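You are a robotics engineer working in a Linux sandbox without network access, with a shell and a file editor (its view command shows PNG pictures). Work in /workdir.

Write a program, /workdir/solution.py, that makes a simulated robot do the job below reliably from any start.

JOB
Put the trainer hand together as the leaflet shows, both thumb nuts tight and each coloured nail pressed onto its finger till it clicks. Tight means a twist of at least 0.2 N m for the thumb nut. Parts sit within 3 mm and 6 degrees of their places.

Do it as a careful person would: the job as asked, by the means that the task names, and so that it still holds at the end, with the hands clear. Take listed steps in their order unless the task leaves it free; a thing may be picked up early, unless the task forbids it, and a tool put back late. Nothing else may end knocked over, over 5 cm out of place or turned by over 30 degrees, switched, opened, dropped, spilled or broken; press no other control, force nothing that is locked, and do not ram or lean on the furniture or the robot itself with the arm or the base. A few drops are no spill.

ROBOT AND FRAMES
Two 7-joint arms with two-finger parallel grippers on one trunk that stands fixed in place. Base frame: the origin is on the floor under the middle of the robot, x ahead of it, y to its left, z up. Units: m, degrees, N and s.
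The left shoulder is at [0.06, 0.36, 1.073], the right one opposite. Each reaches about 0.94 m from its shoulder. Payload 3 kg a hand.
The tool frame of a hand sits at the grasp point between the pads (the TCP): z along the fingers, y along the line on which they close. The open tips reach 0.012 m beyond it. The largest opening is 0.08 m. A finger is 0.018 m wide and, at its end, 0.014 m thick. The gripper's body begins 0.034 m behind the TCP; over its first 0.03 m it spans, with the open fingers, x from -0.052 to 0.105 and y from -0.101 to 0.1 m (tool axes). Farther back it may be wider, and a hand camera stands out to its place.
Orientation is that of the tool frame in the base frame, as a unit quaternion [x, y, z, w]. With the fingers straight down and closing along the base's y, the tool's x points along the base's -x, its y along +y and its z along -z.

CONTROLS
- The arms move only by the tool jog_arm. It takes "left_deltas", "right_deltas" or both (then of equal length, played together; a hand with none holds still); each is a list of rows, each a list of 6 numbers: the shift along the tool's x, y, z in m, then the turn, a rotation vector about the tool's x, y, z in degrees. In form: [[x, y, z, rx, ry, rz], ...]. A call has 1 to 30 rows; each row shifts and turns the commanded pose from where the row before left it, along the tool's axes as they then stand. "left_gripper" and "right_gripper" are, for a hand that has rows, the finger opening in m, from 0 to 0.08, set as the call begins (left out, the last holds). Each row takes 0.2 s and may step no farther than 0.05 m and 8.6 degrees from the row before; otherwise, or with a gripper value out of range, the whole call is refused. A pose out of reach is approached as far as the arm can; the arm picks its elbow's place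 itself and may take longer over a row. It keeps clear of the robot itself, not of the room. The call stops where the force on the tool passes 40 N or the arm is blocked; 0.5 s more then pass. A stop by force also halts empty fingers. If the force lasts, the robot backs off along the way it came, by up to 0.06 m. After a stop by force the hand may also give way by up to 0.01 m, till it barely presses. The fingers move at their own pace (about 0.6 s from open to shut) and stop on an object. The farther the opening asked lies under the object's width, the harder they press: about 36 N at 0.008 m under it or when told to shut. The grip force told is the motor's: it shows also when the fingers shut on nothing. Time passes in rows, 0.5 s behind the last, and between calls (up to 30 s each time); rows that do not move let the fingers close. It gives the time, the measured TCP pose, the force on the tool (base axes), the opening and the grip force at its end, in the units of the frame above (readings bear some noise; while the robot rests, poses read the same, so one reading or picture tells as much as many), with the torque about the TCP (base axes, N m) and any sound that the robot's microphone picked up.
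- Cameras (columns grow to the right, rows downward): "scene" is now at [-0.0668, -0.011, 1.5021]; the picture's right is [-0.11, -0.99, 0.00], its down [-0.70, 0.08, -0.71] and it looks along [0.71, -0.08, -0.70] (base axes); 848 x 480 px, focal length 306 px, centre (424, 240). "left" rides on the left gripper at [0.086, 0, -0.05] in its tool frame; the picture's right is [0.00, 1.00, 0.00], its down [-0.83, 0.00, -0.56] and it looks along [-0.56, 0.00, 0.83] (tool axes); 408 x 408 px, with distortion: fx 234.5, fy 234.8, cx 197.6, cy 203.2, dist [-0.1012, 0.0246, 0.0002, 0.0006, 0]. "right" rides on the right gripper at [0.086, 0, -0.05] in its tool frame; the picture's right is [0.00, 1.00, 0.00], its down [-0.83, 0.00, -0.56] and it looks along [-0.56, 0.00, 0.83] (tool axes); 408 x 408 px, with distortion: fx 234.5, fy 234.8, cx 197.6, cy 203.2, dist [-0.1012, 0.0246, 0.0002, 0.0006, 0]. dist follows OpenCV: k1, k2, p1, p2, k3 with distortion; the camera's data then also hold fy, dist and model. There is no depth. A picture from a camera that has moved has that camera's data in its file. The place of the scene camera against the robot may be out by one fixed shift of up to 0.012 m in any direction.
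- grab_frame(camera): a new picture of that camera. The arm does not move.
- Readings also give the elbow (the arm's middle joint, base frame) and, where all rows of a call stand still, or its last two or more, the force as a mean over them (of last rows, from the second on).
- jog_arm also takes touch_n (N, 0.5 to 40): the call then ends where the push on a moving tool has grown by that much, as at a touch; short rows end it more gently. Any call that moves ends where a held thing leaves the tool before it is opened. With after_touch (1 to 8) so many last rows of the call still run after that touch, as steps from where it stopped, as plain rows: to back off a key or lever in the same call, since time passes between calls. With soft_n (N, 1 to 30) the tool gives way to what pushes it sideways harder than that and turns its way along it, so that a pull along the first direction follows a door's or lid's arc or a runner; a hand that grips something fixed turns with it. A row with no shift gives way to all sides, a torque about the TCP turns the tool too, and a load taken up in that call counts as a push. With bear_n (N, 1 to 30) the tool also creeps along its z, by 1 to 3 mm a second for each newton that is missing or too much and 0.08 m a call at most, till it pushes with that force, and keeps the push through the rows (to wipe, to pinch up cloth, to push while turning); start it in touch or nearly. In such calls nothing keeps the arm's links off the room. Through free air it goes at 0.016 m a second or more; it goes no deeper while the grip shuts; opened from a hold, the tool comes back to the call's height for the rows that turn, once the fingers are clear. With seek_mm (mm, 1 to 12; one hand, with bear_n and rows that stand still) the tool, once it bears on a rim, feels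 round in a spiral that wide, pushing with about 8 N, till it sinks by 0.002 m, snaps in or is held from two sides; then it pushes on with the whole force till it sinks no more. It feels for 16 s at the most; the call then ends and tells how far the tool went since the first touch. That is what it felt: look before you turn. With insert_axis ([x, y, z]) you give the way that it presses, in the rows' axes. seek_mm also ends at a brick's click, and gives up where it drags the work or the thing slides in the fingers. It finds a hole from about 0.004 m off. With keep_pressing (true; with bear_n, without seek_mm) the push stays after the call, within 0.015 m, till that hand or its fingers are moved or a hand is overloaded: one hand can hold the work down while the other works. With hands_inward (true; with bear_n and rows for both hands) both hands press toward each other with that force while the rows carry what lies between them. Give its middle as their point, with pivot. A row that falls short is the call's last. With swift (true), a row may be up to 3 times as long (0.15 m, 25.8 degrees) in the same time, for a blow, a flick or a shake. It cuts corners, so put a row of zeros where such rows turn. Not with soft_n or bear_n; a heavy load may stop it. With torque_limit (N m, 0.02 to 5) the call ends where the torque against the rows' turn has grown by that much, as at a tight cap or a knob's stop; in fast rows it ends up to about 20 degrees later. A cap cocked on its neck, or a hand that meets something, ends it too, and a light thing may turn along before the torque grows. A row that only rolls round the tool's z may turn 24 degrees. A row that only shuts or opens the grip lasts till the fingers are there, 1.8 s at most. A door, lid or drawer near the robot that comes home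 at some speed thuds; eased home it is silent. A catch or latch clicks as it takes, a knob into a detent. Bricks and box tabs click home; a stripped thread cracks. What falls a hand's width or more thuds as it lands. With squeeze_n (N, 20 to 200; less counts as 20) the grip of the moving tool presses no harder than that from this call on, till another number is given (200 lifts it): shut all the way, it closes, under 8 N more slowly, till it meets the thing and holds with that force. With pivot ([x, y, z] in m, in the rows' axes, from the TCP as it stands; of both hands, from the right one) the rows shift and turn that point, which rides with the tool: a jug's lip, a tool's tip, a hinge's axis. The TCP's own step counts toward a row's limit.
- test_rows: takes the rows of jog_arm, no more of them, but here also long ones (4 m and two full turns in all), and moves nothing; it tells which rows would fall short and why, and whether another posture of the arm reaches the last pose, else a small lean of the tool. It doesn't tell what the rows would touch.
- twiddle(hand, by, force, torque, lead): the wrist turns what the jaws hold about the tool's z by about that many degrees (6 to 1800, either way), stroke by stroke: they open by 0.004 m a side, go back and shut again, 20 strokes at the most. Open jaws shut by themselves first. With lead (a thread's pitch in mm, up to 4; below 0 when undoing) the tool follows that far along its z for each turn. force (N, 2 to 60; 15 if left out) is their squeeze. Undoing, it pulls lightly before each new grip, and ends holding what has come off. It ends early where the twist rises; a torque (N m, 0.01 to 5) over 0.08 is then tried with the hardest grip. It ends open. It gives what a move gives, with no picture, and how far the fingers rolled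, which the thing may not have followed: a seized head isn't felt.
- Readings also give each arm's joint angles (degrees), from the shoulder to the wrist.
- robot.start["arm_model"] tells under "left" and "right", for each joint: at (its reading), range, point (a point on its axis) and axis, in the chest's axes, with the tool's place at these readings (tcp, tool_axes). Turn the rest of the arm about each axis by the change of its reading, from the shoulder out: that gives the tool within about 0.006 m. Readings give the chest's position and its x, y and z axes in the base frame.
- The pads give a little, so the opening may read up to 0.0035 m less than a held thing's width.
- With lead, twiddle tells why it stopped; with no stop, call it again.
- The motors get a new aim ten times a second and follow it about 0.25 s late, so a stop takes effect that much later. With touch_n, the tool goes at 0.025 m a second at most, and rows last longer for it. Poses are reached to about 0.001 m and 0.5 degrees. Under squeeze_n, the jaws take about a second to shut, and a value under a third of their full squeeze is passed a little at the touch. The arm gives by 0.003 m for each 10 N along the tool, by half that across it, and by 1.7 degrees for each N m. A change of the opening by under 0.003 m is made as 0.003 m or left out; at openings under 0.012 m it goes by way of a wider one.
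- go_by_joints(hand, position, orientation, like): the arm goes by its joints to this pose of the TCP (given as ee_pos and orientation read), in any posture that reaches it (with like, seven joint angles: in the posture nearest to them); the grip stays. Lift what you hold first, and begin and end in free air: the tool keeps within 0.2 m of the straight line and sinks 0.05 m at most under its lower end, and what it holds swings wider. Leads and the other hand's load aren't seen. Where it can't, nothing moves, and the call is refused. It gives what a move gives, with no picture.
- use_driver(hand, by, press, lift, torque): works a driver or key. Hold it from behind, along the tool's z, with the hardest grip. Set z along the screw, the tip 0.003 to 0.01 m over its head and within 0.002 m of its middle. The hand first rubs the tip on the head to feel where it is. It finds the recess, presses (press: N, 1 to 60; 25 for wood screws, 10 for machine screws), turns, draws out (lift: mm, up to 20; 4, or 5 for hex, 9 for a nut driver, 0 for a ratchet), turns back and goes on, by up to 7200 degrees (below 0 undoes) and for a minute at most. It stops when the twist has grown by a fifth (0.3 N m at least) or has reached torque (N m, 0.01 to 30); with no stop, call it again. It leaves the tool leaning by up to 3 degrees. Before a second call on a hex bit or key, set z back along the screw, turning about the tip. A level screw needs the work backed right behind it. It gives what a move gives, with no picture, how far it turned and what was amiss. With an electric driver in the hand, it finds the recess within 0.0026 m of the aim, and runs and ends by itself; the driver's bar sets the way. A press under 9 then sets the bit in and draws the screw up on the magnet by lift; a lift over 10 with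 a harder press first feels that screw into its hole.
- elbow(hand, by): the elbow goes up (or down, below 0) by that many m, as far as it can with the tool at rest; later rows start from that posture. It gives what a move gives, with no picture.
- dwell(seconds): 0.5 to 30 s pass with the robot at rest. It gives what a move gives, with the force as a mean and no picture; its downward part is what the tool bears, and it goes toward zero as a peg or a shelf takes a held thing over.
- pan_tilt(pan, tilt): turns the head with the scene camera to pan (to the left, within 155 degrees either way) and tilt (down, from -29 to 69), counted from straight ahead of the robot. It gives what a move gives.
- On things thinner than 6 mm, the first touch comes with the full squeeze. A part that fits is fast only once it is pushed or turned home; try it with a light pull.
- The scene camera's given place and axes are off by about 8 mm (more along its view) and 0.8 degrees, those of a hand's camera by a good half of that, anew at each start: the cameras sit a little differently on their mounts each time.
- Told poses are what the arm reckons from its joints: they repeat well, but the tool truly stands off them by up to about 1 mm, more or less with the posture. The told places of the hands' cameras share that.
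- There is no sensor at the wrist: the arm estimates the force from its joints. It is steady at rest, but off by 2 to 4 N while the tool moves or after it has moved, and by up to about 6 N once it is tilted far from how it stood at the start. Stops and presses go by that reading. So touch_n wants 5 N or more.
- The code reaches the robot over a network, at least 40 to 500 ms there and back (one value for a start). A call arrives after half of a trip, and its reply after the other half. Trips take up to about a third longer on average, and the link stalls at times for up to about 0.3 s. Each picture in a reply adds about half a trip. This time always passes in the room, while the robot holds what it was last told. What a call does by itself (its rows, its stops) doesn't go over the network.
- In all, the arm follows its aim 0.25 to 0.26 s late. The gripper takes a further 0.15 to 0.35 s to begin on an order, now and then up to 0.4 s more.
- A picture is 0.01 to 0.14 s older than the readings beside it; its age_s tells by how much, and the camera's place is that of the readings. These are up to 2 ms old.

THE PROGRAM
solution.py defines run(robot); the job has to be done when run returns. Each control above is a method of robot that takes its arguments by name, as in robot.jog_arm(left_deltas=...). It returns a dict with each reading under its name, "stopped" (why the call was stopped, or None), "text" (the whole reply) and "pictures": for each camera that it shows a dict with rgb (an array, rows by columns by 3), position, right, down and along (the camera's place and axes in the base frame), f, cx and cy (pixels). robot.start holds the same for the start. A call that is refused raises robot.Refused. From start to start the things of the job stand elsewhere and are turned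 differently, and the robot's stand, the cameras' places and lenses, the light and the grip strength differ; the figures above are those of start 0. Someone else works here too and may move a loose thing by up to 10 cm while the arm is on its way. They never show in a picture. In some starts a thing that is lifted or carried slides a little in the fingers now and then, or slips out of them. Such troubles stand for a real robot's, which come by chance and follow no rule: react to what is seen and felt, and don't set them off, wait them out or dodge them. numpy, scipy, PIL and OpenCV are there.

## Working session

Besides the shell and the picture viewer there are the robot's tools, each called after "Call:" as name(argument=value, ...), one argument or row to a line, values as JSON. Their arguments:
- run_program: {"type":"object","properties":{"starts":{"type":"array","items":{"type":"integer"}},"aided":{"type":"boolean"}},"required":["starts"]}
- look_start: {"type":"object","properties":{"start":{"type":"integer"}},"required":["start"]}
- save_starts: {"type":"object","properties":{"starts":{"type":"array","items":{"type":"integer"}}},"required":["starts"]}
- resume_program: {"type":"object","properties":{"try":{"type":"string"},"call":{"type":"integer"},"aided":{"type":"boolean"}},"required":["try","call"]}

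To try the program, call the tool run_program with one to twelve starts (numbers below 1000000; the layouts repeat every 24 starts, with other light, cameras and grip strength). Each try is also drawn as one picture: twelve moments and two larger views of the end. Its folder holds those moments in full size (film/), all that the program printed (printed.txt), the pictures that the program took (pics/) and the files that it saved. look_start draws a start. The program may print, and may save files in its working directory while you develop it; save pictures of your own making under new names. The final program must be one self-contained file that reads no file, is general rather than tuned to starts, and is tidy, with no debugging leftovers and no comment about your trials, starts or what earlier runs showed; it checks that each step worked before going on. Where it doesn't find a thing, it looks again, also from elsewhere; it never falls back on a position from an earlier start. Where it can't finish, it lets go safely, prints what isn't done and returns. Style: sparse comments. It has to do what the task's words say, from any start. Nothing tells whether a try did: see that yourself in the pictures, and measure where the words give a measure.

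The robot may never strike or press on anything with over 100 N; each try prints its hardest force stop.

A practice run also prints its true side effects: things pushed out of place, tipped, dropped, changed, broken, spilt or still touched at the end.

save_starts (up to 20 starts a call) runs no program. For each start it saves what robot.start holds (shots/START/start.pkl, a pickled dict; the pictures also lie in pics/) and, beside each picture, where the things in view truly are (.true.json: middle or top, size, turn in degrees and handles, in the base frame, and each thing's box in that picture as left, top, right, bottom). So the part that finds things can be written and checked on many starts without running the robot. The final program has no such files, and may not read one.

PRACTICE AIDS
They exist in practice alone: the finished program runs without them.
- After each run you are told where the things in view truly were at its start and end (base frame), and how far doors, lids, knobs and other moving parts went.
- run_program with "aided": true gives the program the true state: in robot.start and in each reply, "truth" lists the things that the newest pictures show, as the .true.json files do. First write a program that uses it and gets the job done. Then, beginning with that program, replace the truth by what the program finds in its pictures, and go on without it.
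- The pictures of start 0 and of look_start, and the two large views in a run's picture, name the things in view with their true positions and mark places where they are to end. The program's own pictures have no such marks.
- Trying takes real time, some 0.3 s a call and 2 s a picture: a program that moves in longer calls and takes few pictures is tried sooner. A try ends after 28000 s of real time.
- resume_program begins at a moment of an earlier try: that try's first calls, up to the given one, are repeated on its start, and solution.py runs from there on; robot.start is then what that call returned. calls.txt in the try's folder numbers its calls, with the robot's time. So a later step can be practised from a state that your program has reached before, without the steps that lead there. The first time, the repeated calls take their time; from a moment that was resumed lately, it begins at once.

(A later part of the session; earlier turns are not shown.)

```bash
cd /workdir && cat src/50_plan.py
```

```text
# ---------------------------------------------------------------- room for the gripper

REAR = 0.925
MOST_TILT = 46


def lattice(x0, x1, y0, y1, z0, z1, step):
    """Points all over the faces of a box."""
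    axes = [np.linspace(a, b, int(np.ceil((b - a) / step)) + 1) for a, b in ((x0, x1), (y0, y1), (z0, z1))]
    points = np.stack(np.meshgrid(*axes), -1).reshape(-1, 3)
    return points[((points == (x0, y0, z0)) | (points == (x1, y1, z1))).any(1)] * MM


def both_jaws(points):
    return np.vstack([points, points * (1, -1, 1)]), np.repeat([0.5, -0.5], len(points))


TIPS = both_jaws(np.vstack([lattice(-9, 9, 0, 14, 12.4, 12.4, 3), lattice(-9, 9, 0, 14.5, -5, 8, 4.6)]))
KNUCKLES = both_jaws(np.vstack([lattice(-10, 10, 11, 18 + k, -10 - 1.4 * k, -10 - 1.4 * k, 7) for k in (0, 4, 8)]))
BODY = np.vstack([lattice(-21, 21, -101, 101, -34, -34, 8), lattice(-32, 32, -101, 101, -90, -44, 12),
                  lattice(-52, -30, -20, 20, -82, -43, 11), lattice(72, 110, -16, 16, -85, -47, 10),
                  lattice(-55, 75, -55, 55, -260, -100, 45)])


@functools.lru_cache(maxsize=200)
def top_view(shape, placed):
    """The first cell of a placed shape and the heights of its top from there on."""
    T = np.frombuffer(placed).reshape(4, 4)
    cells = (put(T, shape.corners)[:, :2] - Relief.ORIGIN) / MM
    first = np.floor(cells.min(0)).astype(int)
    heights = np.zeros(np.ceil(cells.max(0)).astype(int) - first + 1, np.float32)
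    for solid in shape.solids:
        cells = (put(T, solid.corners)[:, :2] - Relief.ORIGIN) / MM - first
        window = tuple(slice(int(a), int(b) + 1) for a, b in zip(cells.min(0), cells.max(0)))
        xy = (np.mgrid[window].reshape(2, -1).T + first) * MM + Relief.ORIGIN
        enter, leave = solid.pierce(put(inv(T), np.c_[xy, np.full(len(xy), 2.0)]), -T[2, :3])
        heights[window] = np.maximum(heights[window], np.where(enter < leave, 2.0 - enter, 0).reshape(heights[window].shape))
    return first, heights


class Relief:
    """Heights on a millimetre grid. The back of the table, behind these things and the left-out ones, counts as taken."""

    ORIGIN, SIZE = np.array([0.35, -0.8]), (800, 1600)

    def __init__(self, things, left_out=()):
        x, y = (start + np.arange(n) * MM for start, n in zip(self.ORIGIN, self.SIZE))
        H = np.full(self.SIZE, TABLE, np.float32)
        for shape, T in things:
            (i, j), heights = top_view(shape, T.tobytes())
            window = H[max(i, 0):i + len(heights), max(j, 0):j + heights.shape[1]]
            if window.shape == heights.shape:
                np.maximum(window, heights, out=window)
        last = np.where(H > TABLE + MM, x[:, None], 0).max(0)
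        for points in (put(T, shape.corners) for shape, T in left_out):
            last = np.maximum(last, points[:, 0].max() * (y > points[:, 1].min()) * (y < points[:, 1].max()))
        wedge = TABLE + np.minimum(1.6 * (x[:, None] - np.maximum(REAR, ndimage.maximum_filter1d(last, 121) + 0.02)), 0.33)
        H = np.maximum(H, wedge.astype(np.float32))
        self.layers = {m: cv2.dilate(H, cv2.getStructuringElement(cv2.MORPH_ELLIPSE, (2 * m + 1,) * 2)) for m in (1, 3, 6)}
        self.layers[0] = H

    def under(self, points, margin=0):
        cells = np.clip(np.rint((points[..., :2] - self.ORIGIN) / MM).astype(np.int32), 0, np.array(self.SIZE) - 1)
        return self.layers[margin][cells[..., 0], cells[..., 1]]

    def room(self, poses, points, margin, sides=0, gaps=0):
        """How far each pose could sink before one of these points touches."""
        least = np.empty(len(poses))
        gaps = np.broadcast_to(gaps, len(poses))
        for k in range(0, len(poses), 500):
            T = poses[k:k + 500]
            spread = (gaps[k:k + 500, None] * sides)[..., None] * T[:, None, :3, 1]
            world = points @ T[:, :3, :3].transpose(0, 2, 1) + T[:, None, :3, 3] + spread
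            least[k:k + 500] = (world[..., 2] - self.under(world, margin)).min(1)
        return least

    def jaw_room(self, poses, gaps, margin=1):
        return np.minimum(self.room(poses, TIPS[0], margin, TIPS[1], gaps),
                          self.room(poses, KNUCKLES[0], max(margin, 3), KNUCKLES[1], gaps) - MM)

    def tool_room(self, poses, gaps, margin=1):
        return np.minimum(self.jaw_room(poses, gaps, margin), self.room(poses, BODY, 6) - 2 * MM)

    def jaw_play(self, poses, widths, plays):
        """The widest play that the jaws have around a part, the room under the tool, and a cost for both."""
        room = self.jaw_room(poses, widths + plays[0] * MM)
        free = np.flatnonzero(room > 0.3 * MM)
        room[free] = np.minimum(room[free], self.room(poses[free], BODY, 6) - 2 * MM)
        play, free = np.full(len(poses), float(plays[0])), np.flatnonzero(room > 0.3 * MM)
        cost = np.where(room > 0.3 * MM, 0.9 * np.maximum(2.5 - room / MM, 0) + 1.2 * len(plays), np.inf)
        for wider, margin in [(p, 1) for p in plays[1:]] + [(plays[-1], 3)]:
            free = free[self.jaw_room(poses[free], widths[free] + wider * MM, margin) > np.minimum(room[free], 2 * MM) - 0.2 * MM]
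            play[free] = wider
            cost[free] -= 1.2
        return play * MM, room, cost


# ---------------------------------------------------------------- grips

SINKS = {12: 3, 11.5: 2.2, 11: 1.5, 10: 0.8, 8.5: 0.3, 7: 0, 5: 0}


@functools.lru_cache(maxsize=None)
def grips(shape):
    """Every way to pinch a shape: the tool's poses in its frame, the widths, the costs, and which hold it square."""
    pitches = np.array([turn(Y, pitch) for pitch in np.arange(0, 360, 7.5)])[:, None]
    poses, rows = [], []
    for (k, (*point, closing, width, cost)), sign, roll in itertools.product(
            enumerate(shape.pinches + shape.rough), (1, -1), (0, 8, -8, 16, -16)):
        ahead, skew = X if closing[2] else -Z, abs(np.sin(np.radians(roll))) * width / 2
        frame = pose(np.array(point) * MM, np.c_[np.cross(sign * closing, ahead), sign * closing, ahead])
        sinks = np.array([turn(X, roll) @ pose((0, 0, (skew - sink) * MM)) for sink in SINKS])
        poses.append((frame @ pitches @ sinks).reshape(-1, 4, 4))
        square = k < len(shape.pinches) and (roll == 0 or shape in NAILS.values())
        rows += [((width + 0.05 * abs(roll)) * MM, cost + 0.35 * abs(roll) + c, square) for c in SINKS.values()] * len(pitches)
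    G, (widths, costs, square) = np.vstack(poses), np.array(rows).T
    return G, widths, costs, square > 0


def fouls(shape, G, gap):
    """Whether the gripper at G would run into the part that it is to take."""
    points = put(G, np.vstack([BODY, TIPS[0] + np.outer(TIPS[1], Y) * gap]))
    low, high = shape.corners.min(0) - 0.005, shape.corners.max(0) + 0.005
    near = np.flatnonzero(((points > low) & (points < high)).all(1))
    return (near < len(BODY)).any() or any((points[near] @ solid.normals.T < solid.offsets).all(1).any() for solid in shape.pieces)


def lean(T):
    return np.degrees(np.arccos(np.clip(-T[..., 2, 2], -1, 1)))


def leaned(arm, target, degrees, yaw):
    """A downward rotation whose top leans toward the arm's shoulder."""
    return turn(unit(np.cross(Z, arm.shoulder - target)), degrees) @ turn(Z, yaw) @ DOWN


def strain(arm, T, per_degree=0.05):
    """A cost for leaning the tool, twisting the wrist and stretching the arm."""
    stretch, _, twist = arm.stance(T)
    cost = per_degree * lean(T) + np.maximum(lean(T) - 25, 0) / 6 + np.maximum(stretch - 0.69, 0) / 0.008
    cost += twist / 150 + np.maximum(twist - 120, 0) / 15
    return np.where(arm.reaches(T, 0.002) & (lean(T) < MOST_TILT), cost, np.inf)


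@dataclass
class Hold:
    """A grip on a part. G is the tool's pose in the part's frame, start its pose in the room as the jaws shut."""
    arm: Arm
    part: Part
    G: np.ndarray
    width: float
    cost: float
    square: bool = True
    start: np.ndarray = None
    opening: float = 0.0
    room: float = 0.0


@dataclass
class Release:
    """Where a held part is let go (seen from its seat, if it goes there), and how much wider than it the jaws open."""
    goal: np.ndarray
    play: float
    cost: float


def holds(arm, part, relief):
    """The ways in which an arm can take a part from where it lies, best first."""
    G, widths, costs, square = grips(part.shape)
    T = part.T @ G
    costs = costs + strain(arm, T)
    G, T, widths, costs, square = (column[np.isfinite(costs)] for column in (G, T, widths, costs, square))
    for tried in part.tried:
        costs += 2.5 * (np.abs(G - tried)[:, :3, :3].max((1, 2)) < 0.1) * (np.abs(G - tried)[:, :3, 3].max(1) < 0.004)
    play, room, tight = relief.jaw_play(T, widths, (4, 7, 12))
    return [Hold(arm, part, G[i], widths[i], costs[i] + tight[i], square[i], T[i], widths[i] + play[i], room[i])
            for i in np.argsort(costs + tight)[:min(1500, np.isfinite(tight).sum())] if not fouls(part.shape, G[i], widths[i] + 0.002)]


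def ways_in(part):
    """Poses, in the frame of its seat, from which a part drops into place, with costs."""
    if part.is_finger:
        return [(flat(0, 0, lift) @ about(3 * MM * Z, turn(Y, -tip_up)), cost)
                for lift, tip_up, cost in ((2, 3, 0), (3.5, 8, 1), (5, 12, 4))]
    if part.is_nail:
        return [(flat(0, 0, 7), 0)]
    lifts = [THREAD] if part.shape is NUT else [0.5, 4, 8, 12, 16, 20]
    return [(flat(0, 0, lift, spin), 0.4 * (lift - lifts[0])) for spin in part.shape.spins for lift in lifts]


def best_release(options, base, relief):
    """Of several holds on one part, the one that best puts it in its place, and how."""
    options = [hold for hold in options if hold.square]
    if not options:
        return None
    arm, part, G = options[0].arm, options[0].part, np.array([hold.G for hold in options])[:, None]
    ways, costs = (np.array(column) for column in zip(*ways_in(part)))
    T = base @ part.seat @ ways @ G
    total = np.array([hold.cost for hold in options])[:, None] + costs
    total += strain(arm, T, 0.3 if part.is_nail or part.shape is NUT else 0.05)
    if part.is_nail:
        total += 0.7 * np.maximum(11.5 - G[..., 2, 3] / MM, 0)  # it drops best from the very tips
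        total[lean(T) > 25] = np.inf
    if part.is_finger:
        total += 1.5 * (G[..., 0, 0] > 0)  # the camera would not see the eye
    able, play = np.isfinite(total), np.zeros(total.shape)
    widths = np.array([hold.width for hold in options])[np.nonzero(able)[0]]
    play[able], _, tight = relief.jaw_play(T[able], widths, (3, 6))
    total[able] += tight
    i, k = np.unravel_index(total.argmin(), total.shape)
    return (options[i], Release(ways[k], play[i, k], total[i, k])) if np.isfinite(total[i, k]) else None


# ---------------------------------------------------------------- putting a part down for a new grip

def flat_places(scene, relief, shape, margin=8):
    """Level poses of a part on flat ground that is free for some mm around."""
    low, high = shape.corners.min(0) / MM - margin, shape.corners.max(0) / MM + margin
    feet = lattice(low[0], high[0], low[1], high[1], 0, 0, 9) - shape.centre * (1, 1, 0)
    places = np.array([turn(Z, yaw) for yaw in range(0, 360, 30)])[:, None].repeat(15 * 41, 1)
    places[..., :2, 3] = np.stack(np.meshgrid(np.linspace(0.57, 0.85, 15), np.linspace(-0.5, 0.5, 41)), -1).reshape(-1, 2)
    places = places.reshape(-1, 4, 4)
    world = feet @ places[:, :3, :3].transpose(0, 2, 1) + places[:, None, :3, 3]
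    places[:, 2, 3] = relief.under(world).min(1)
    even = (relief.under(world, 6).max(1) < places[:, 2, 3] + MM) & (places[:, 2, 3] < TABLE + 0.016)
    return places[even & scene.on_table(world).all(1)] @ pose(-shape.centre * (1, 1, 0))


def rights_itself(shape):
    """The tilt, in degrees, from which a part still falls upright."""
    return 62 if shape is NUT else 55 if shape in NAILS.values() else 42 if shape in FINGERS.values() else 40


def needs_turning(hold):
    return lean(hold.G) > 120


def put_downs(hold, places, relief, near, upright):
    """Ways to leave a held part, upright or else as it is held, best first, each with the pose it ends in."""
    shape, found = hold.part.shape, []
    axis, angle = unit(tilt_of(hold.G) + 1e-6 * X), lean(hold.G)
    tilts = {max(angle - most, 0) for most in (35, 29, 23, 12, 0)} if upright else {90 * round(angle / 90), angle}
    for tilt in sorted(tilts):
        if upright and tilt > rights_itself(shape):
            continue
        tipped = about(shape.centre, turn(axis, -tilt))
        goals = places @ raised(tipped, MM - put(tipped, shape.corners)[:, 2].min())
        cost = strain(hold.arm, goals @ hold.G) + np.linalg.norm(goals[:, :2, 3] - near[:2], axis=1) / 0.08 + 0.12 * tilt * upright
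        order = np.argsort(cost)[:min(500, np.isfinite(cost).sum())]
        play = 0.012 if tilt > 40 else 0.006
        drop = np.maximum(2 - relief.tool_room(goals[order] @ hold.G, hold.width + play, 3) / MM, 0)
        found += [(Release(raised(goals[k], d * MM), play, hold.cost + cost[k] + 0.5 * d), (places if upright else goals)[k])
                  for k, d in zip(order, drop) if d < (6 if tilt > 20 else 10)]
    return sorted(found, key=lambda way: way[0].cost)


def clash(hold, G, width):
    """Whether jaws at G would run into those of a hold."""
    tips = put(inv(hold.G) @ G, TIPS[0] + np.outer(TIPS[1], Y) * (width + 0.004))
    x, y, z = np.abs(tips[:, 0]), np.abs(tips[:, 1]) - hold.width / 2, tips[:, 2]
    return ((x < 0.0108) & (y > -0.002) & (y < 0.02) & (z < 0.0145)).any()


def counter_hold(hold, taker):
    """The best grip from the part's top with which the other arm can take it over, face to face."""
    G, widths, costs, square = grips(hold.part.shape)
    able = square & (G[:, :3, 2] @ hold.G[:3, 2] < -0.95) & (lean(G) < 16)
    G, widths, costs = G[able], widths[able], costs[able]
    twist = taker.stance(giving_pose(hold.arm) @ inv(hold.G) @ G)[2]
    costs = costs + twist / 60 + 0.1 * lean(G)
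    for i in np.argsort(costs):
        if twist[i] < 140 and not clash(hold, G[i], widths[i]):
            return Hold(taker, hold.part, G[i], widths[i], costs[i])
    return None


def giving_pose(arm):
    return flat(655, 7 * arm.sign, 950) @ turn(X, -90 * arm.sign) @ DOWN


# ---------------------------------------------------------------- moving a part with shut jaws

# Where the jaws may stand on a part, in mm along and across it from its middle.
STANDS = sorted(itertools.product((0, 6, -6, 12, -12), (0, 5, -5)), key=np.linalg.norm)


@dataclass
class Nudge:
    """The shut tool sets out from start and moves by shift; the part is then expected at result."""
    arm: Arm
    start: np.ndarray
    shift: np.ndarray
    result: np.ndarray
    cost: float


def is_clear(scene, relief, part, shift):
    """Whether a part can slide that far."""
    halfway = [(a + b) / 2 for solid in part.shape.solids for a, b in itertools.combinations(solid.corners[::7], 2)]
    points = put(part.T, np.vstack([part.shape.corners, *halfway]))
    way = points + np.linspace(0, 1, 15)[:, None, None] * shift
    room = (points[:, 2] - relief.under(way, 1)).min(1)
    return room.min() > min(room[0], 0) - 0.0015 and scene.on_table(way[-1]).all()


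def wipe(arms, part, shift, result, relief, by_edge=False, aside=(0, 0)):
    """The best way to stand the shut jaws on top of a part and draw it along; by their rear edge alone they tip it."""
    corners, ahead = put(part.T, part.shape.points), unit(shift)
    top = corners[corners[:, 2] > corners[:, 2].max() - 0.004]
    point = np.r_[(top[:, :2].min(0) + top[:, :2].max(0)) / 2, top[:, 2].max()]
    point += put(turn(Z, heading(part.T[:3, 0])), (*aside, 0)) * MM
    tilts = range(0, 5 if aside[1] or abs(aside[0]) > 6 else 41, 4)
    yaws = heading(ahead) + np.arange(0, 360, 90 if by_edge else 15)
    best = None
    for arm in arms:
        T = np.array([leaned(arm, point, tilt, yaw) for tilt in tilts for yaw in yaws])
        tips = TIPS[0] @ T[:, :3, :3].transpose(0, 2, 1)
        lowest = tips[..., 2] < tips[..., 2].min(1, keepdims=True) + MM
        middle = (tips * lowest[..., None]).sum(1) / lowest.sum(1)[:, None]
        rear = np.where(lowest, (tips - middle[:, None]) @ ahead, 0).min(1)
        T[:, :3, 3] = point - middle + np.outer(-0.0018 - rear if by_edge else np.minimum(-0.0045 - rear, 0), ahead)
        room = np.min([relief.tool_room(pose(t * shift) @ T, 0) for t in (0, 0.5, 1)], 0)
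        cost = np.where(room > 0.0015, strain(arm, T, 0.15) + strain(arm, pose(shift) @ T) + np.maximum(5 - room / MM, 0), np.inf)
        if cost.min() < (best.cost if best else np.inf):
            best = Nudge(arm, T[cost.argmin()], shift, result, cost.min())
    return best


def roll_over(scene, arms, part, relief):
    """A nudge that tips a part from its side onto its underside."""
    up = part.T[:3, 2]
    ahead = unit(-up * (1, 1, 0))
    if abs(up[2]) > 0.4 or 90 not in part.shape.rests or not is_clear(scene, relief, part, 0.017 * ahead):
        return None
    result = pose(0.014 * ahead) @ about(part.centre, turn(np.cross(Z, ahead), 90)) @ part.T
    return wipe(arms, part, 0.017 * ahead, result, relief, by_edge=True)


def free_shifts(scene, part, relief):
    """The slides that a part has room for: along and across itself or the board near it."""
    board = min(scene.boards.values(), key=lambda T: np.linalg.norm(T[:3, 3] - part.centre), default=ALONE)
    angles = np.r_[heading(part.T[:3, 0]) + np.arange(0, 360, 45), heading(board[:3, 0]) + np.arange(0, 360, 90)]
    shifts = [distance * turn(Z, angle)[:3, 0] for distance in (0.012, 0.025, 0.05, 0.08, 0.105) for angle in angles]
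    return [shift for shift in shifts if is_clear(scene, relief, part, shift)]


def draw_clear(scene, arms, part, relief, to_beat=np.inf):
    """A nudge after which a hold costs less than to_beat; failing all holds, one that opens a way toward the robot."""
    def grasping(arm, moved):
        return min((hold.cost for hold in holds(arm, moved, relief) if hold.cost < to_beat), default=np.inf)

    def nearing(arm, moved):
        ends = [moved.centre + shift for shift in [0] + free_shifts(scene, moved, relief)]
        gain = np.linalg.norm(part.centre - arm.shoulder) - np.linalg.norm(ends - arm.shoulder, axis=1).min()
        return (0.1 - min(gain, 0.1)) / 0.004 if gain > 0.03 and to_beat == np.inf else np.inf

    def most_central(shift):
        result = pose(shift) @ part.T
        result = raised(result, -max(relief.room(result[None], part.shape.corners, 0)[0], 0))
        return next(filter(None, (wipe(arms, part, shift, result, relief, aside=aside) for aside in stands)), None)

    stands = [aside for aside in STANDS if wipe(arms, part, np.zeros(3), part.T, relief, aside=aside)]
    nudges = [most_central(shift) for shift in free_shifts(scene, part, relief)]
    for onward in (grasping, nearing):
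        best, least = None, np.inf
        for nudge in filter(None, nudges):
            uneven = np.ptp(relief.under(put(nudge.result, part.shape.corners))) > 0.002
            cost = nudge.cost + np.linalg.norm(nudge.shift) / 0.012 + 5 * uneven
            if cost < least:
                cost += onward(nudge.arm, part.put_at(nudge.result))
            if cost < least:
                best, least = nudge, cost
        if best:
            return best
    return None


# ---------------------------------------------------------------- where the base has to stand

def base_shift(scene, arms, hidden=None):
    """How to slide the base so that the upright tool reaches its studs and finger tips, and a point hidden behind them."""
    shifts = np.stack(np.meshgrid(np.arange(-0.15, 0.03, 0.005), np.arange(-0.1, 0.101, 0.005), [0]), -1).reshape(-1, 3)
    shifts = np.vstack([np.zeros(3), shifts])
    cost = np.linalg.norm(shifts, axis=1) / 0.04 + 1.5 * shifts.any(1)
    stud = put(scene.base, STUD_GAP * MM * Y)
    if hidden is not None and hidden[0] > stud[0] + 0.025:
        cost += np.maximum(0.085 - np.abs(stud[1] + shifts[:, 1] - hidden[1]), 0) / 0.003
    for part in scene.parts:
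        T = np.tile(DOWN, (len(shifts), 1, 1))
        T[:, :3, 3] = put(scene.base @ part.seat, part.shape.centre + 0.011 * Z) + shifts
        leans = [np.maximum(arm.stance(T)[0] - 0.696, 0) / 0.0036 for arm in arms]
        bringer = leans[int(part.T is not None and part.centre[1] < 0)]
        if part.shape is NUT:
            cost += 2.5 * np.min(leans, 0) + 0.1 * bringer
        else:
            cost += np.minimum((0.4 if part.is_nail else 0.06) * bringer, 5)
        if part.shape in (CUSHION, PALM, BACK):
            cost += 2 * np.maximum(bringer - 14, 0)
    corners = put(scene.base, BASE.extras[0].corners)
    fixed, loose = (Relief(things).layers[0] > TABLE + MM for things in (scene.boards.items(), scene.loose()))
    distance = ndimage.distance_transform_edt(~loose)

    def swept(margin, *moves):
        ring = (np.vstack([corners + move for move in moves])[:, 1::-1] - Relief.ORIGIN[::-1]) / MM
        mask = cv2.fillConvexPoly(np.zeros(Relief.SIZE, np.uint8), cv2.convexHull(np.rint(ring).astype(np.int32)), 1)
        return cv2.dilate(mask, np.ones((2 * margin + 1,) * 2, np.uint8)) > 0

    new, best = ~swept(4, 0), (np.inf, np.zeros(3))
    for k in np.argsort(cost):
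        moved = corners + shifts[k]
        if cost[k] >= best[0]:
            break
        if k and (moved[:, 0] < np.polyval(scene.edge, moved[:, 1]) + 0.003).any():
            continue
        way = swept(3, 0, shifts[k]) & new
        if not (way & fixed).any():
            crowding = max(24 - distance[swept(0, shifts[k])].min(), 0) / 4
            best = min(best, (cost[k] + crowding + 0.02 * (way & loose).sum(), shifts[k]), key=lambda pair: pair[0])
    return best[1]
```

```bash
cd /workdir && cat src/60_moves.py; cat mk.sh
```

```text
# ---------------------------------------------------------------- moving and looking

OVERVIEW = [((0.75, 0.06), 0.36, 0), ((0.78, 0.33), 0.30, 45), ((0.76, 0.30), 0.33, 0), ((0.78, 0.30), 0.30, -60)]
FURTHER = [((0.66, 0.12), 0.25, 60), ((0.84, 0.10), 0.25, -45), ((0.66, 0.42), 0.25, -30), ((0.84, 0.45), 0.25, 30)]


@functools.lru_cache(maxsize=None)
def envelope(shape):
    return lattice(*np.c_[shape.corners.min(0), shape.corners.max(0)].ravel() / MM, 7)


def backed_off(T, distance):
    """A tool pose moved upward within the planes of its pads."""
    return pose(distance * unit(Z - T[2, 1] * T[:3, 1])) @ T


class Workplace:
    """The two arms over the table. gauge is the one whose camera measured the base last."""

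    def __init__(self, robot):
        self.arms = [Arm(robot, 'left'), Arm(robot, 'right')]
        self.scene = Scene()
        self.active, self.gauge = self.arms[1], None

    def other(self, arm):
        return self.arms[arm is self.arms[0]]

    def nearest(self, point):
        return min(self.arms, key=lambda arm: np.linalg.norm(arm.shoulder - point) - 0.04 * (arm is self.active))

    def relief(self, *without):
        return Relief(self.scene.things(*without), [(part.shape, part.T) for part in without if part.T is not None])

    def room(self, arm, path, relief, opening=None):
        """How far the tool, with what it holds, could sink at each pose."""
        room = np.min([relief.tool_room(path, gap, 6) for gap in np.linspace(arm.gap, arm.gap if opening is None else opening, 3)], 0)
        if arm.load:
            room = np.minimum(room, relief.room(path @ inv(arm.load.G), envelope(arm.load.part.shape), 6))
        return room

    def travel(self, arm, goal, opening=None, alone=True):
        """Goes to a pose in free air, up and over whatever is in the way."""
        if alone:
            self.park(self.other(arm))
            self.active = arm
        path = np.array([arm.aim] + arm.between(arm.aim, goal, 0.008, 2.5))
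        room = self.room(arm, path, self.relief(), opening)
        lack = np.clip(apart(arm.aim, goal)[0] / 4, 0.008, 0.022) - room
        height = (path[:, 2, 3] + lack).max() if lack.max() > 0 else 0
        step = 0.03 if arm.load else 0.045
        if height > arm.aim[2, 3] + MM:
            arm.fly(raised(arm.aim, height - arm.aim[2, 3]), step=step)
        over = [raised(goal, height - goal[2, 3])] if height > goal[2, 3] + MM else []
        arm.fly(*over, goal, step=step, opening=opening)

    def park(self, arm):
        if apart(arm.aim, arm.home)[0] > 0.02:
            self.travel(arm, arm.home, alone=False)
            if np.abs(arm.joints - HOME_JOINTS).max() > 18:
                arm.unwind()

    def shoot(self, arm, target, distance, sideways=0, yaw=None):
        """A list of one view of the target, or of none where the arm has no place to look from."""
        relief, yaw = self.relief(), heading(target - arm.shoulder) if yaw is None else yaw
        for far, tilt in sorted(itertools.product((1, 1.2, 1.45, 1.8), (0, 8, 16, 24, 32)), key=lambda p: p[0] + p[1] / 60):
            T = arm.facing(leaned(arm, target, tilt, yaw), target, distance * far, sideways)
            if arm.reaches(T, 0.004) and relief.tool_room(T[None], 0.08, 6)[0] > 0.012:
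                self.travel(arm, T, 0.08)
                return [arm.look()]
        return []

    def shoot_pair(self, arm, target, distance, yaw=None):
        first = 16 if put(inv(arm.aim), target)[1] > 0 else -16
        return self.shoot(arm, target, distance, first, yaw) + self.shoot(arm, target, distance, -first, yaw)

    def sight(self, arm, T, point=None, opening=None):
        """Goes to T and looks, first from over the point if one is given.

        The tool is turned as at T, so that the camera errs alike where a part is taken and where it is placed.
        """
        views = []
        if point is not None:
            stands = sorted(itertools.product((0.1, 0.115, 0.13, 0.15), (26, 18, 10, 2)), key=lambda p: p[0] - p[1] / 400)
            poses = np.array([arm.facing(T, point, distance, 0, upward) for distance, upward in stands])
            for over in poses[arm.reaches(poses, 0.004) & (self.room(arm, poses, self.relief(), opening) > 0.01)][:1]:
                self.travel(arm, over, opening)
                views.append(arm.look())
        self.travel(arm, T, opening)
        return views + [arm.look()]

    def sweep(self, arm, stations):
        return [view for (x, y), distance, yaw in stations
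                for view in self.shoot(arm, np.array([x, y * arm.sign, TABLE + 0.01]), distance, yaw=yaw * arm.sign)]

    def base_middle(self):
        return put(self.scene.base, np.array([-15, -55, 30]) * MM)

    def track_base(self, views):
        """Refines the base's pose; tells whether it is still about where it was."""
        scene = self.scene
        fit = scene.fit_base(views, sigmas((4, 4, 0.2), (0.03, 0.03, 2)))
        if fit.score < 0.36 or fit.count < 80:
            return False
        scene.base = levelled(fit.T, TABLE)
        self.gauge = next(arm for arm in self.arms if arm.eye is views[0].eye)
        return True

    def track_host(self, part, views):
        """Refines where the part's host sits, as these views show it; tells whether it is still about there."""
        scene, host = self.scene, part.host
        T = scene.base @ levelled(host.placed, host.drawn[2, 3])
        others = scene.around(put(T, host.shape.centre), host.shape, host)
        fit = Fit([(host.shape, ALONE)], T, views, sigmas((2, 2, 0.7), (0.05, 0.05, 1.5)), CLOSE, others)
        if fit.score > 0.4:
            host.placed = inv(scene.base) @ fit.T
        return fit.score > 0.4

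    def check_base(self, arm):
        views = self.shoot_pair(arm, self.base_middle(), 0.18)
        if self.track_base(views):
            return
        for stations in (OVERVIEW[:1], FURTHER[:2]):
            views += self.sweep(arm, stations)
            if self.scene.find_base(views) and self.track_base(self.shoot_pair(arm, self.base_middle(), 0.18)):
                return
        raise Trouble('the base is not to be seen')

    def calibrate(self, views):
        """Finds how the camera sits on its hand, from views of the base all round."""
        fit = Fit([(BASE, ALONE)], self.scene.base, views, sigmas((20, 20, 0.3), (0.1, 0.1, 10)), (14, 10, 7) + CLOSE, mounts=True)
        if fit.score > 0.45:
            self.scene.base = fit.T
        else:
            views[0].eye.mount = np.eye(4)
        return fit.score > 0.45

    def get_to_know(self, arm):
        """Calibrates an arm's camera; gives the views for that, and those of its half of the table."""
        wide = self.sweep(arm, OVERVIEW[:1])
        arm.eye.white = white_of(wide[0])
        wide[0].refresh()
        for more in ([], FURTHER[:1], FURTHER[1:2]):
            wide += self.sweep(arm, more)
            if self.scene.find_base(wide):
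                close = [view for yaw, distance in ((-130, 0.22), (-65, 0.2), (0, 0.17), (55, 0.2))
                         for view in self.shoot(arm, self.base_middle(), distance, yaw=yaw * arm.sign)]
                if self.calibrate(wide[-1:] + close):
                    return wide[-1:] + close, wide + self.sweep(arm, OVERVIEW[1:])
                wide = []
        raise Trouble('the base was not found')

    def feel_table(self, arm):
        """Touches free, flat ground to learn how far off the arm's heights are."""
        places = flat_places(self.scene, self.relief(), PROBE)
        spot = min(places[places[:, 2, 3] < TABLE + MM, :3, 3], key=lambda p: np.hypot(p[0] - 0.68, p[1] - 0.2 * arm.sign))
        touching = pose(spot + 0.0124 * Z) @ DOWN
        self.travel(arm, raised(touching, 0.012), 0)
        if arm.go(raised(touching, -0.008), step=0.002, touch_n=6):
            shift = pose((0, 0, touching[2, 3] - arm.at[2, 3]))
            if abs(shift[2, 3]) < 0.005:
                arm.eye.datum, arm.aim = shift @ arm.eye.datum, shift @ arm.aim
        arm.fly(raised(arm.aim, 0.04))

    def survey(self):
        scene = self.scene
        rounds = {arm: self.get_to_know(arm) for arm in self.arms}
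        views = [view for _, wide in rounds.values() for view in wide]
        for view in views:
            view.refresh()
        scene.edge = front_edge(views)
        if scene.edge is None:
            scene.edge = np.array([0, put(scene.base, BASE.corners)[:, 0].min() - 0.03])
        scene.find_boards(views)
        scene.find_parts(views, scene.parts)
        scene.find_boards(views)
        for arm in self.arms[::-1]:
            self.feel_table(arm)
            self.calibrate(rounds[arm][0])

    def inspect(self, part, swing=0):
        """Measures a part closely where it is thought to be; tells whether it is there."""
        scene, centre, shape = self.scene, part.centre, part.shape
        on_base = np.linalg.norm(centre - put(scene.base @ part.seat, shape.centre)) < 0.012
        arm = self.active if on_base else self.nearest(centre)
        views = self.shoot_pair(arm, centre, 0.11 + 0.9 * shape.radius, heading(centre - arm.shoulder) - swing * arm.sign)
        if on_base and views and not self.track_base(views):
            known = scene.base
            self.check_base(arm)
            if apart(known, scene.base)[0] > 0.005:
                part.T = scene.base @ inv(known) @ part.T
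                return self.inspect(part, swing)
        expected, part.last, part.T = part.T, centre, None
        if not views:
            return False
        others = scene.around(centre, shape)
        fit = judge(shape, expected, views, others, CLOSE)
        if not on_base or fit.score < 0.6 or part.is_nail:
            rival = examine(shape, centre, heading(expected[:3, 0]), views, others, (9, 6) + CLOSE[1:])
            rival = examine(shape, put(rival.T, shape.centre), heading(rival.T[:3, 0]), views, others, CLOSE[1:])
            if rival.merit > fit.merit + 0.1 * on_base:
                fit = rival
        if (fit.score < 0.4) if on_base else (fit.score < 0.5 or fit.area < 60):
            return False
        owner = part
        for kin in scene.parts:
            if kin.family == part.family and kin.shape is not shape and not kin.mounted and not on_base:
                rival = judge(kin.shape, fit.T @ pose(owner.shape.centre - kin.shape.centre), views, others, CLOSE)
                if rival.merit > fit.merit + 0.03:
                    owner, fit = kin, rival
        if owner is not part:
            part.T = owner.T
        owner.T = fit.T
        if on_base and part.is_nail:
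            self.track_host(part, views)
        return owner is part

    def confirm(self, part):
        """Looks for a part where it is thought to be, from two sides if need be."""
        expected = part.T
        for swing in (0, 80):
            part.T = expected if part.T is None else part.T
            if self.inspect(part, swing):
                return True
        return False

    def look_over(self, stations, views=()):
        """Views of the whole table, by which the base and the boards are found anew."""
        arms = sorted(self.arms, key=lambda arm: arm is not self.active)
        views = [*views, *(view for arm in arms for view in self.sweep(arm, stations))]
        self.scene.find_base(views)
        self.scene.find_boards(views)
        self.gauge = None
        return views

    def locate(self, part):
        """Finds a part: where it was, around there, on the whole table, and from further places."""
        scene = self.scene
        if part.T is not None and self.confirm(part):
            return
        views = []
        for scope in ('near', OVERVIEW, FURTHER):
            if scope != 'near':
                views = self.look_over(scope, views)
            elif part.last is not None:
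                views = self.shoot_pair(self.nearest(part.last), np.r_[part.last[:2], TABLE + 0.02], 0.25)
            if views:
                scene.find_parts(views, [p for p in scene.parts if not p.mounted and (p.T is None or p is part or scope is FURTHER)])
                if part.T is not None and self.confirm(part):
                    return
        raise Lost(f'the {part.name} is nowhere to be seen')
#!/bin/bash
# mk.sh [dev files...] : build solution.py
cd /workdir; cat src/*.py "$@" > solution.py; python3 -m py_compile solution.py && wc -l solution.py
```

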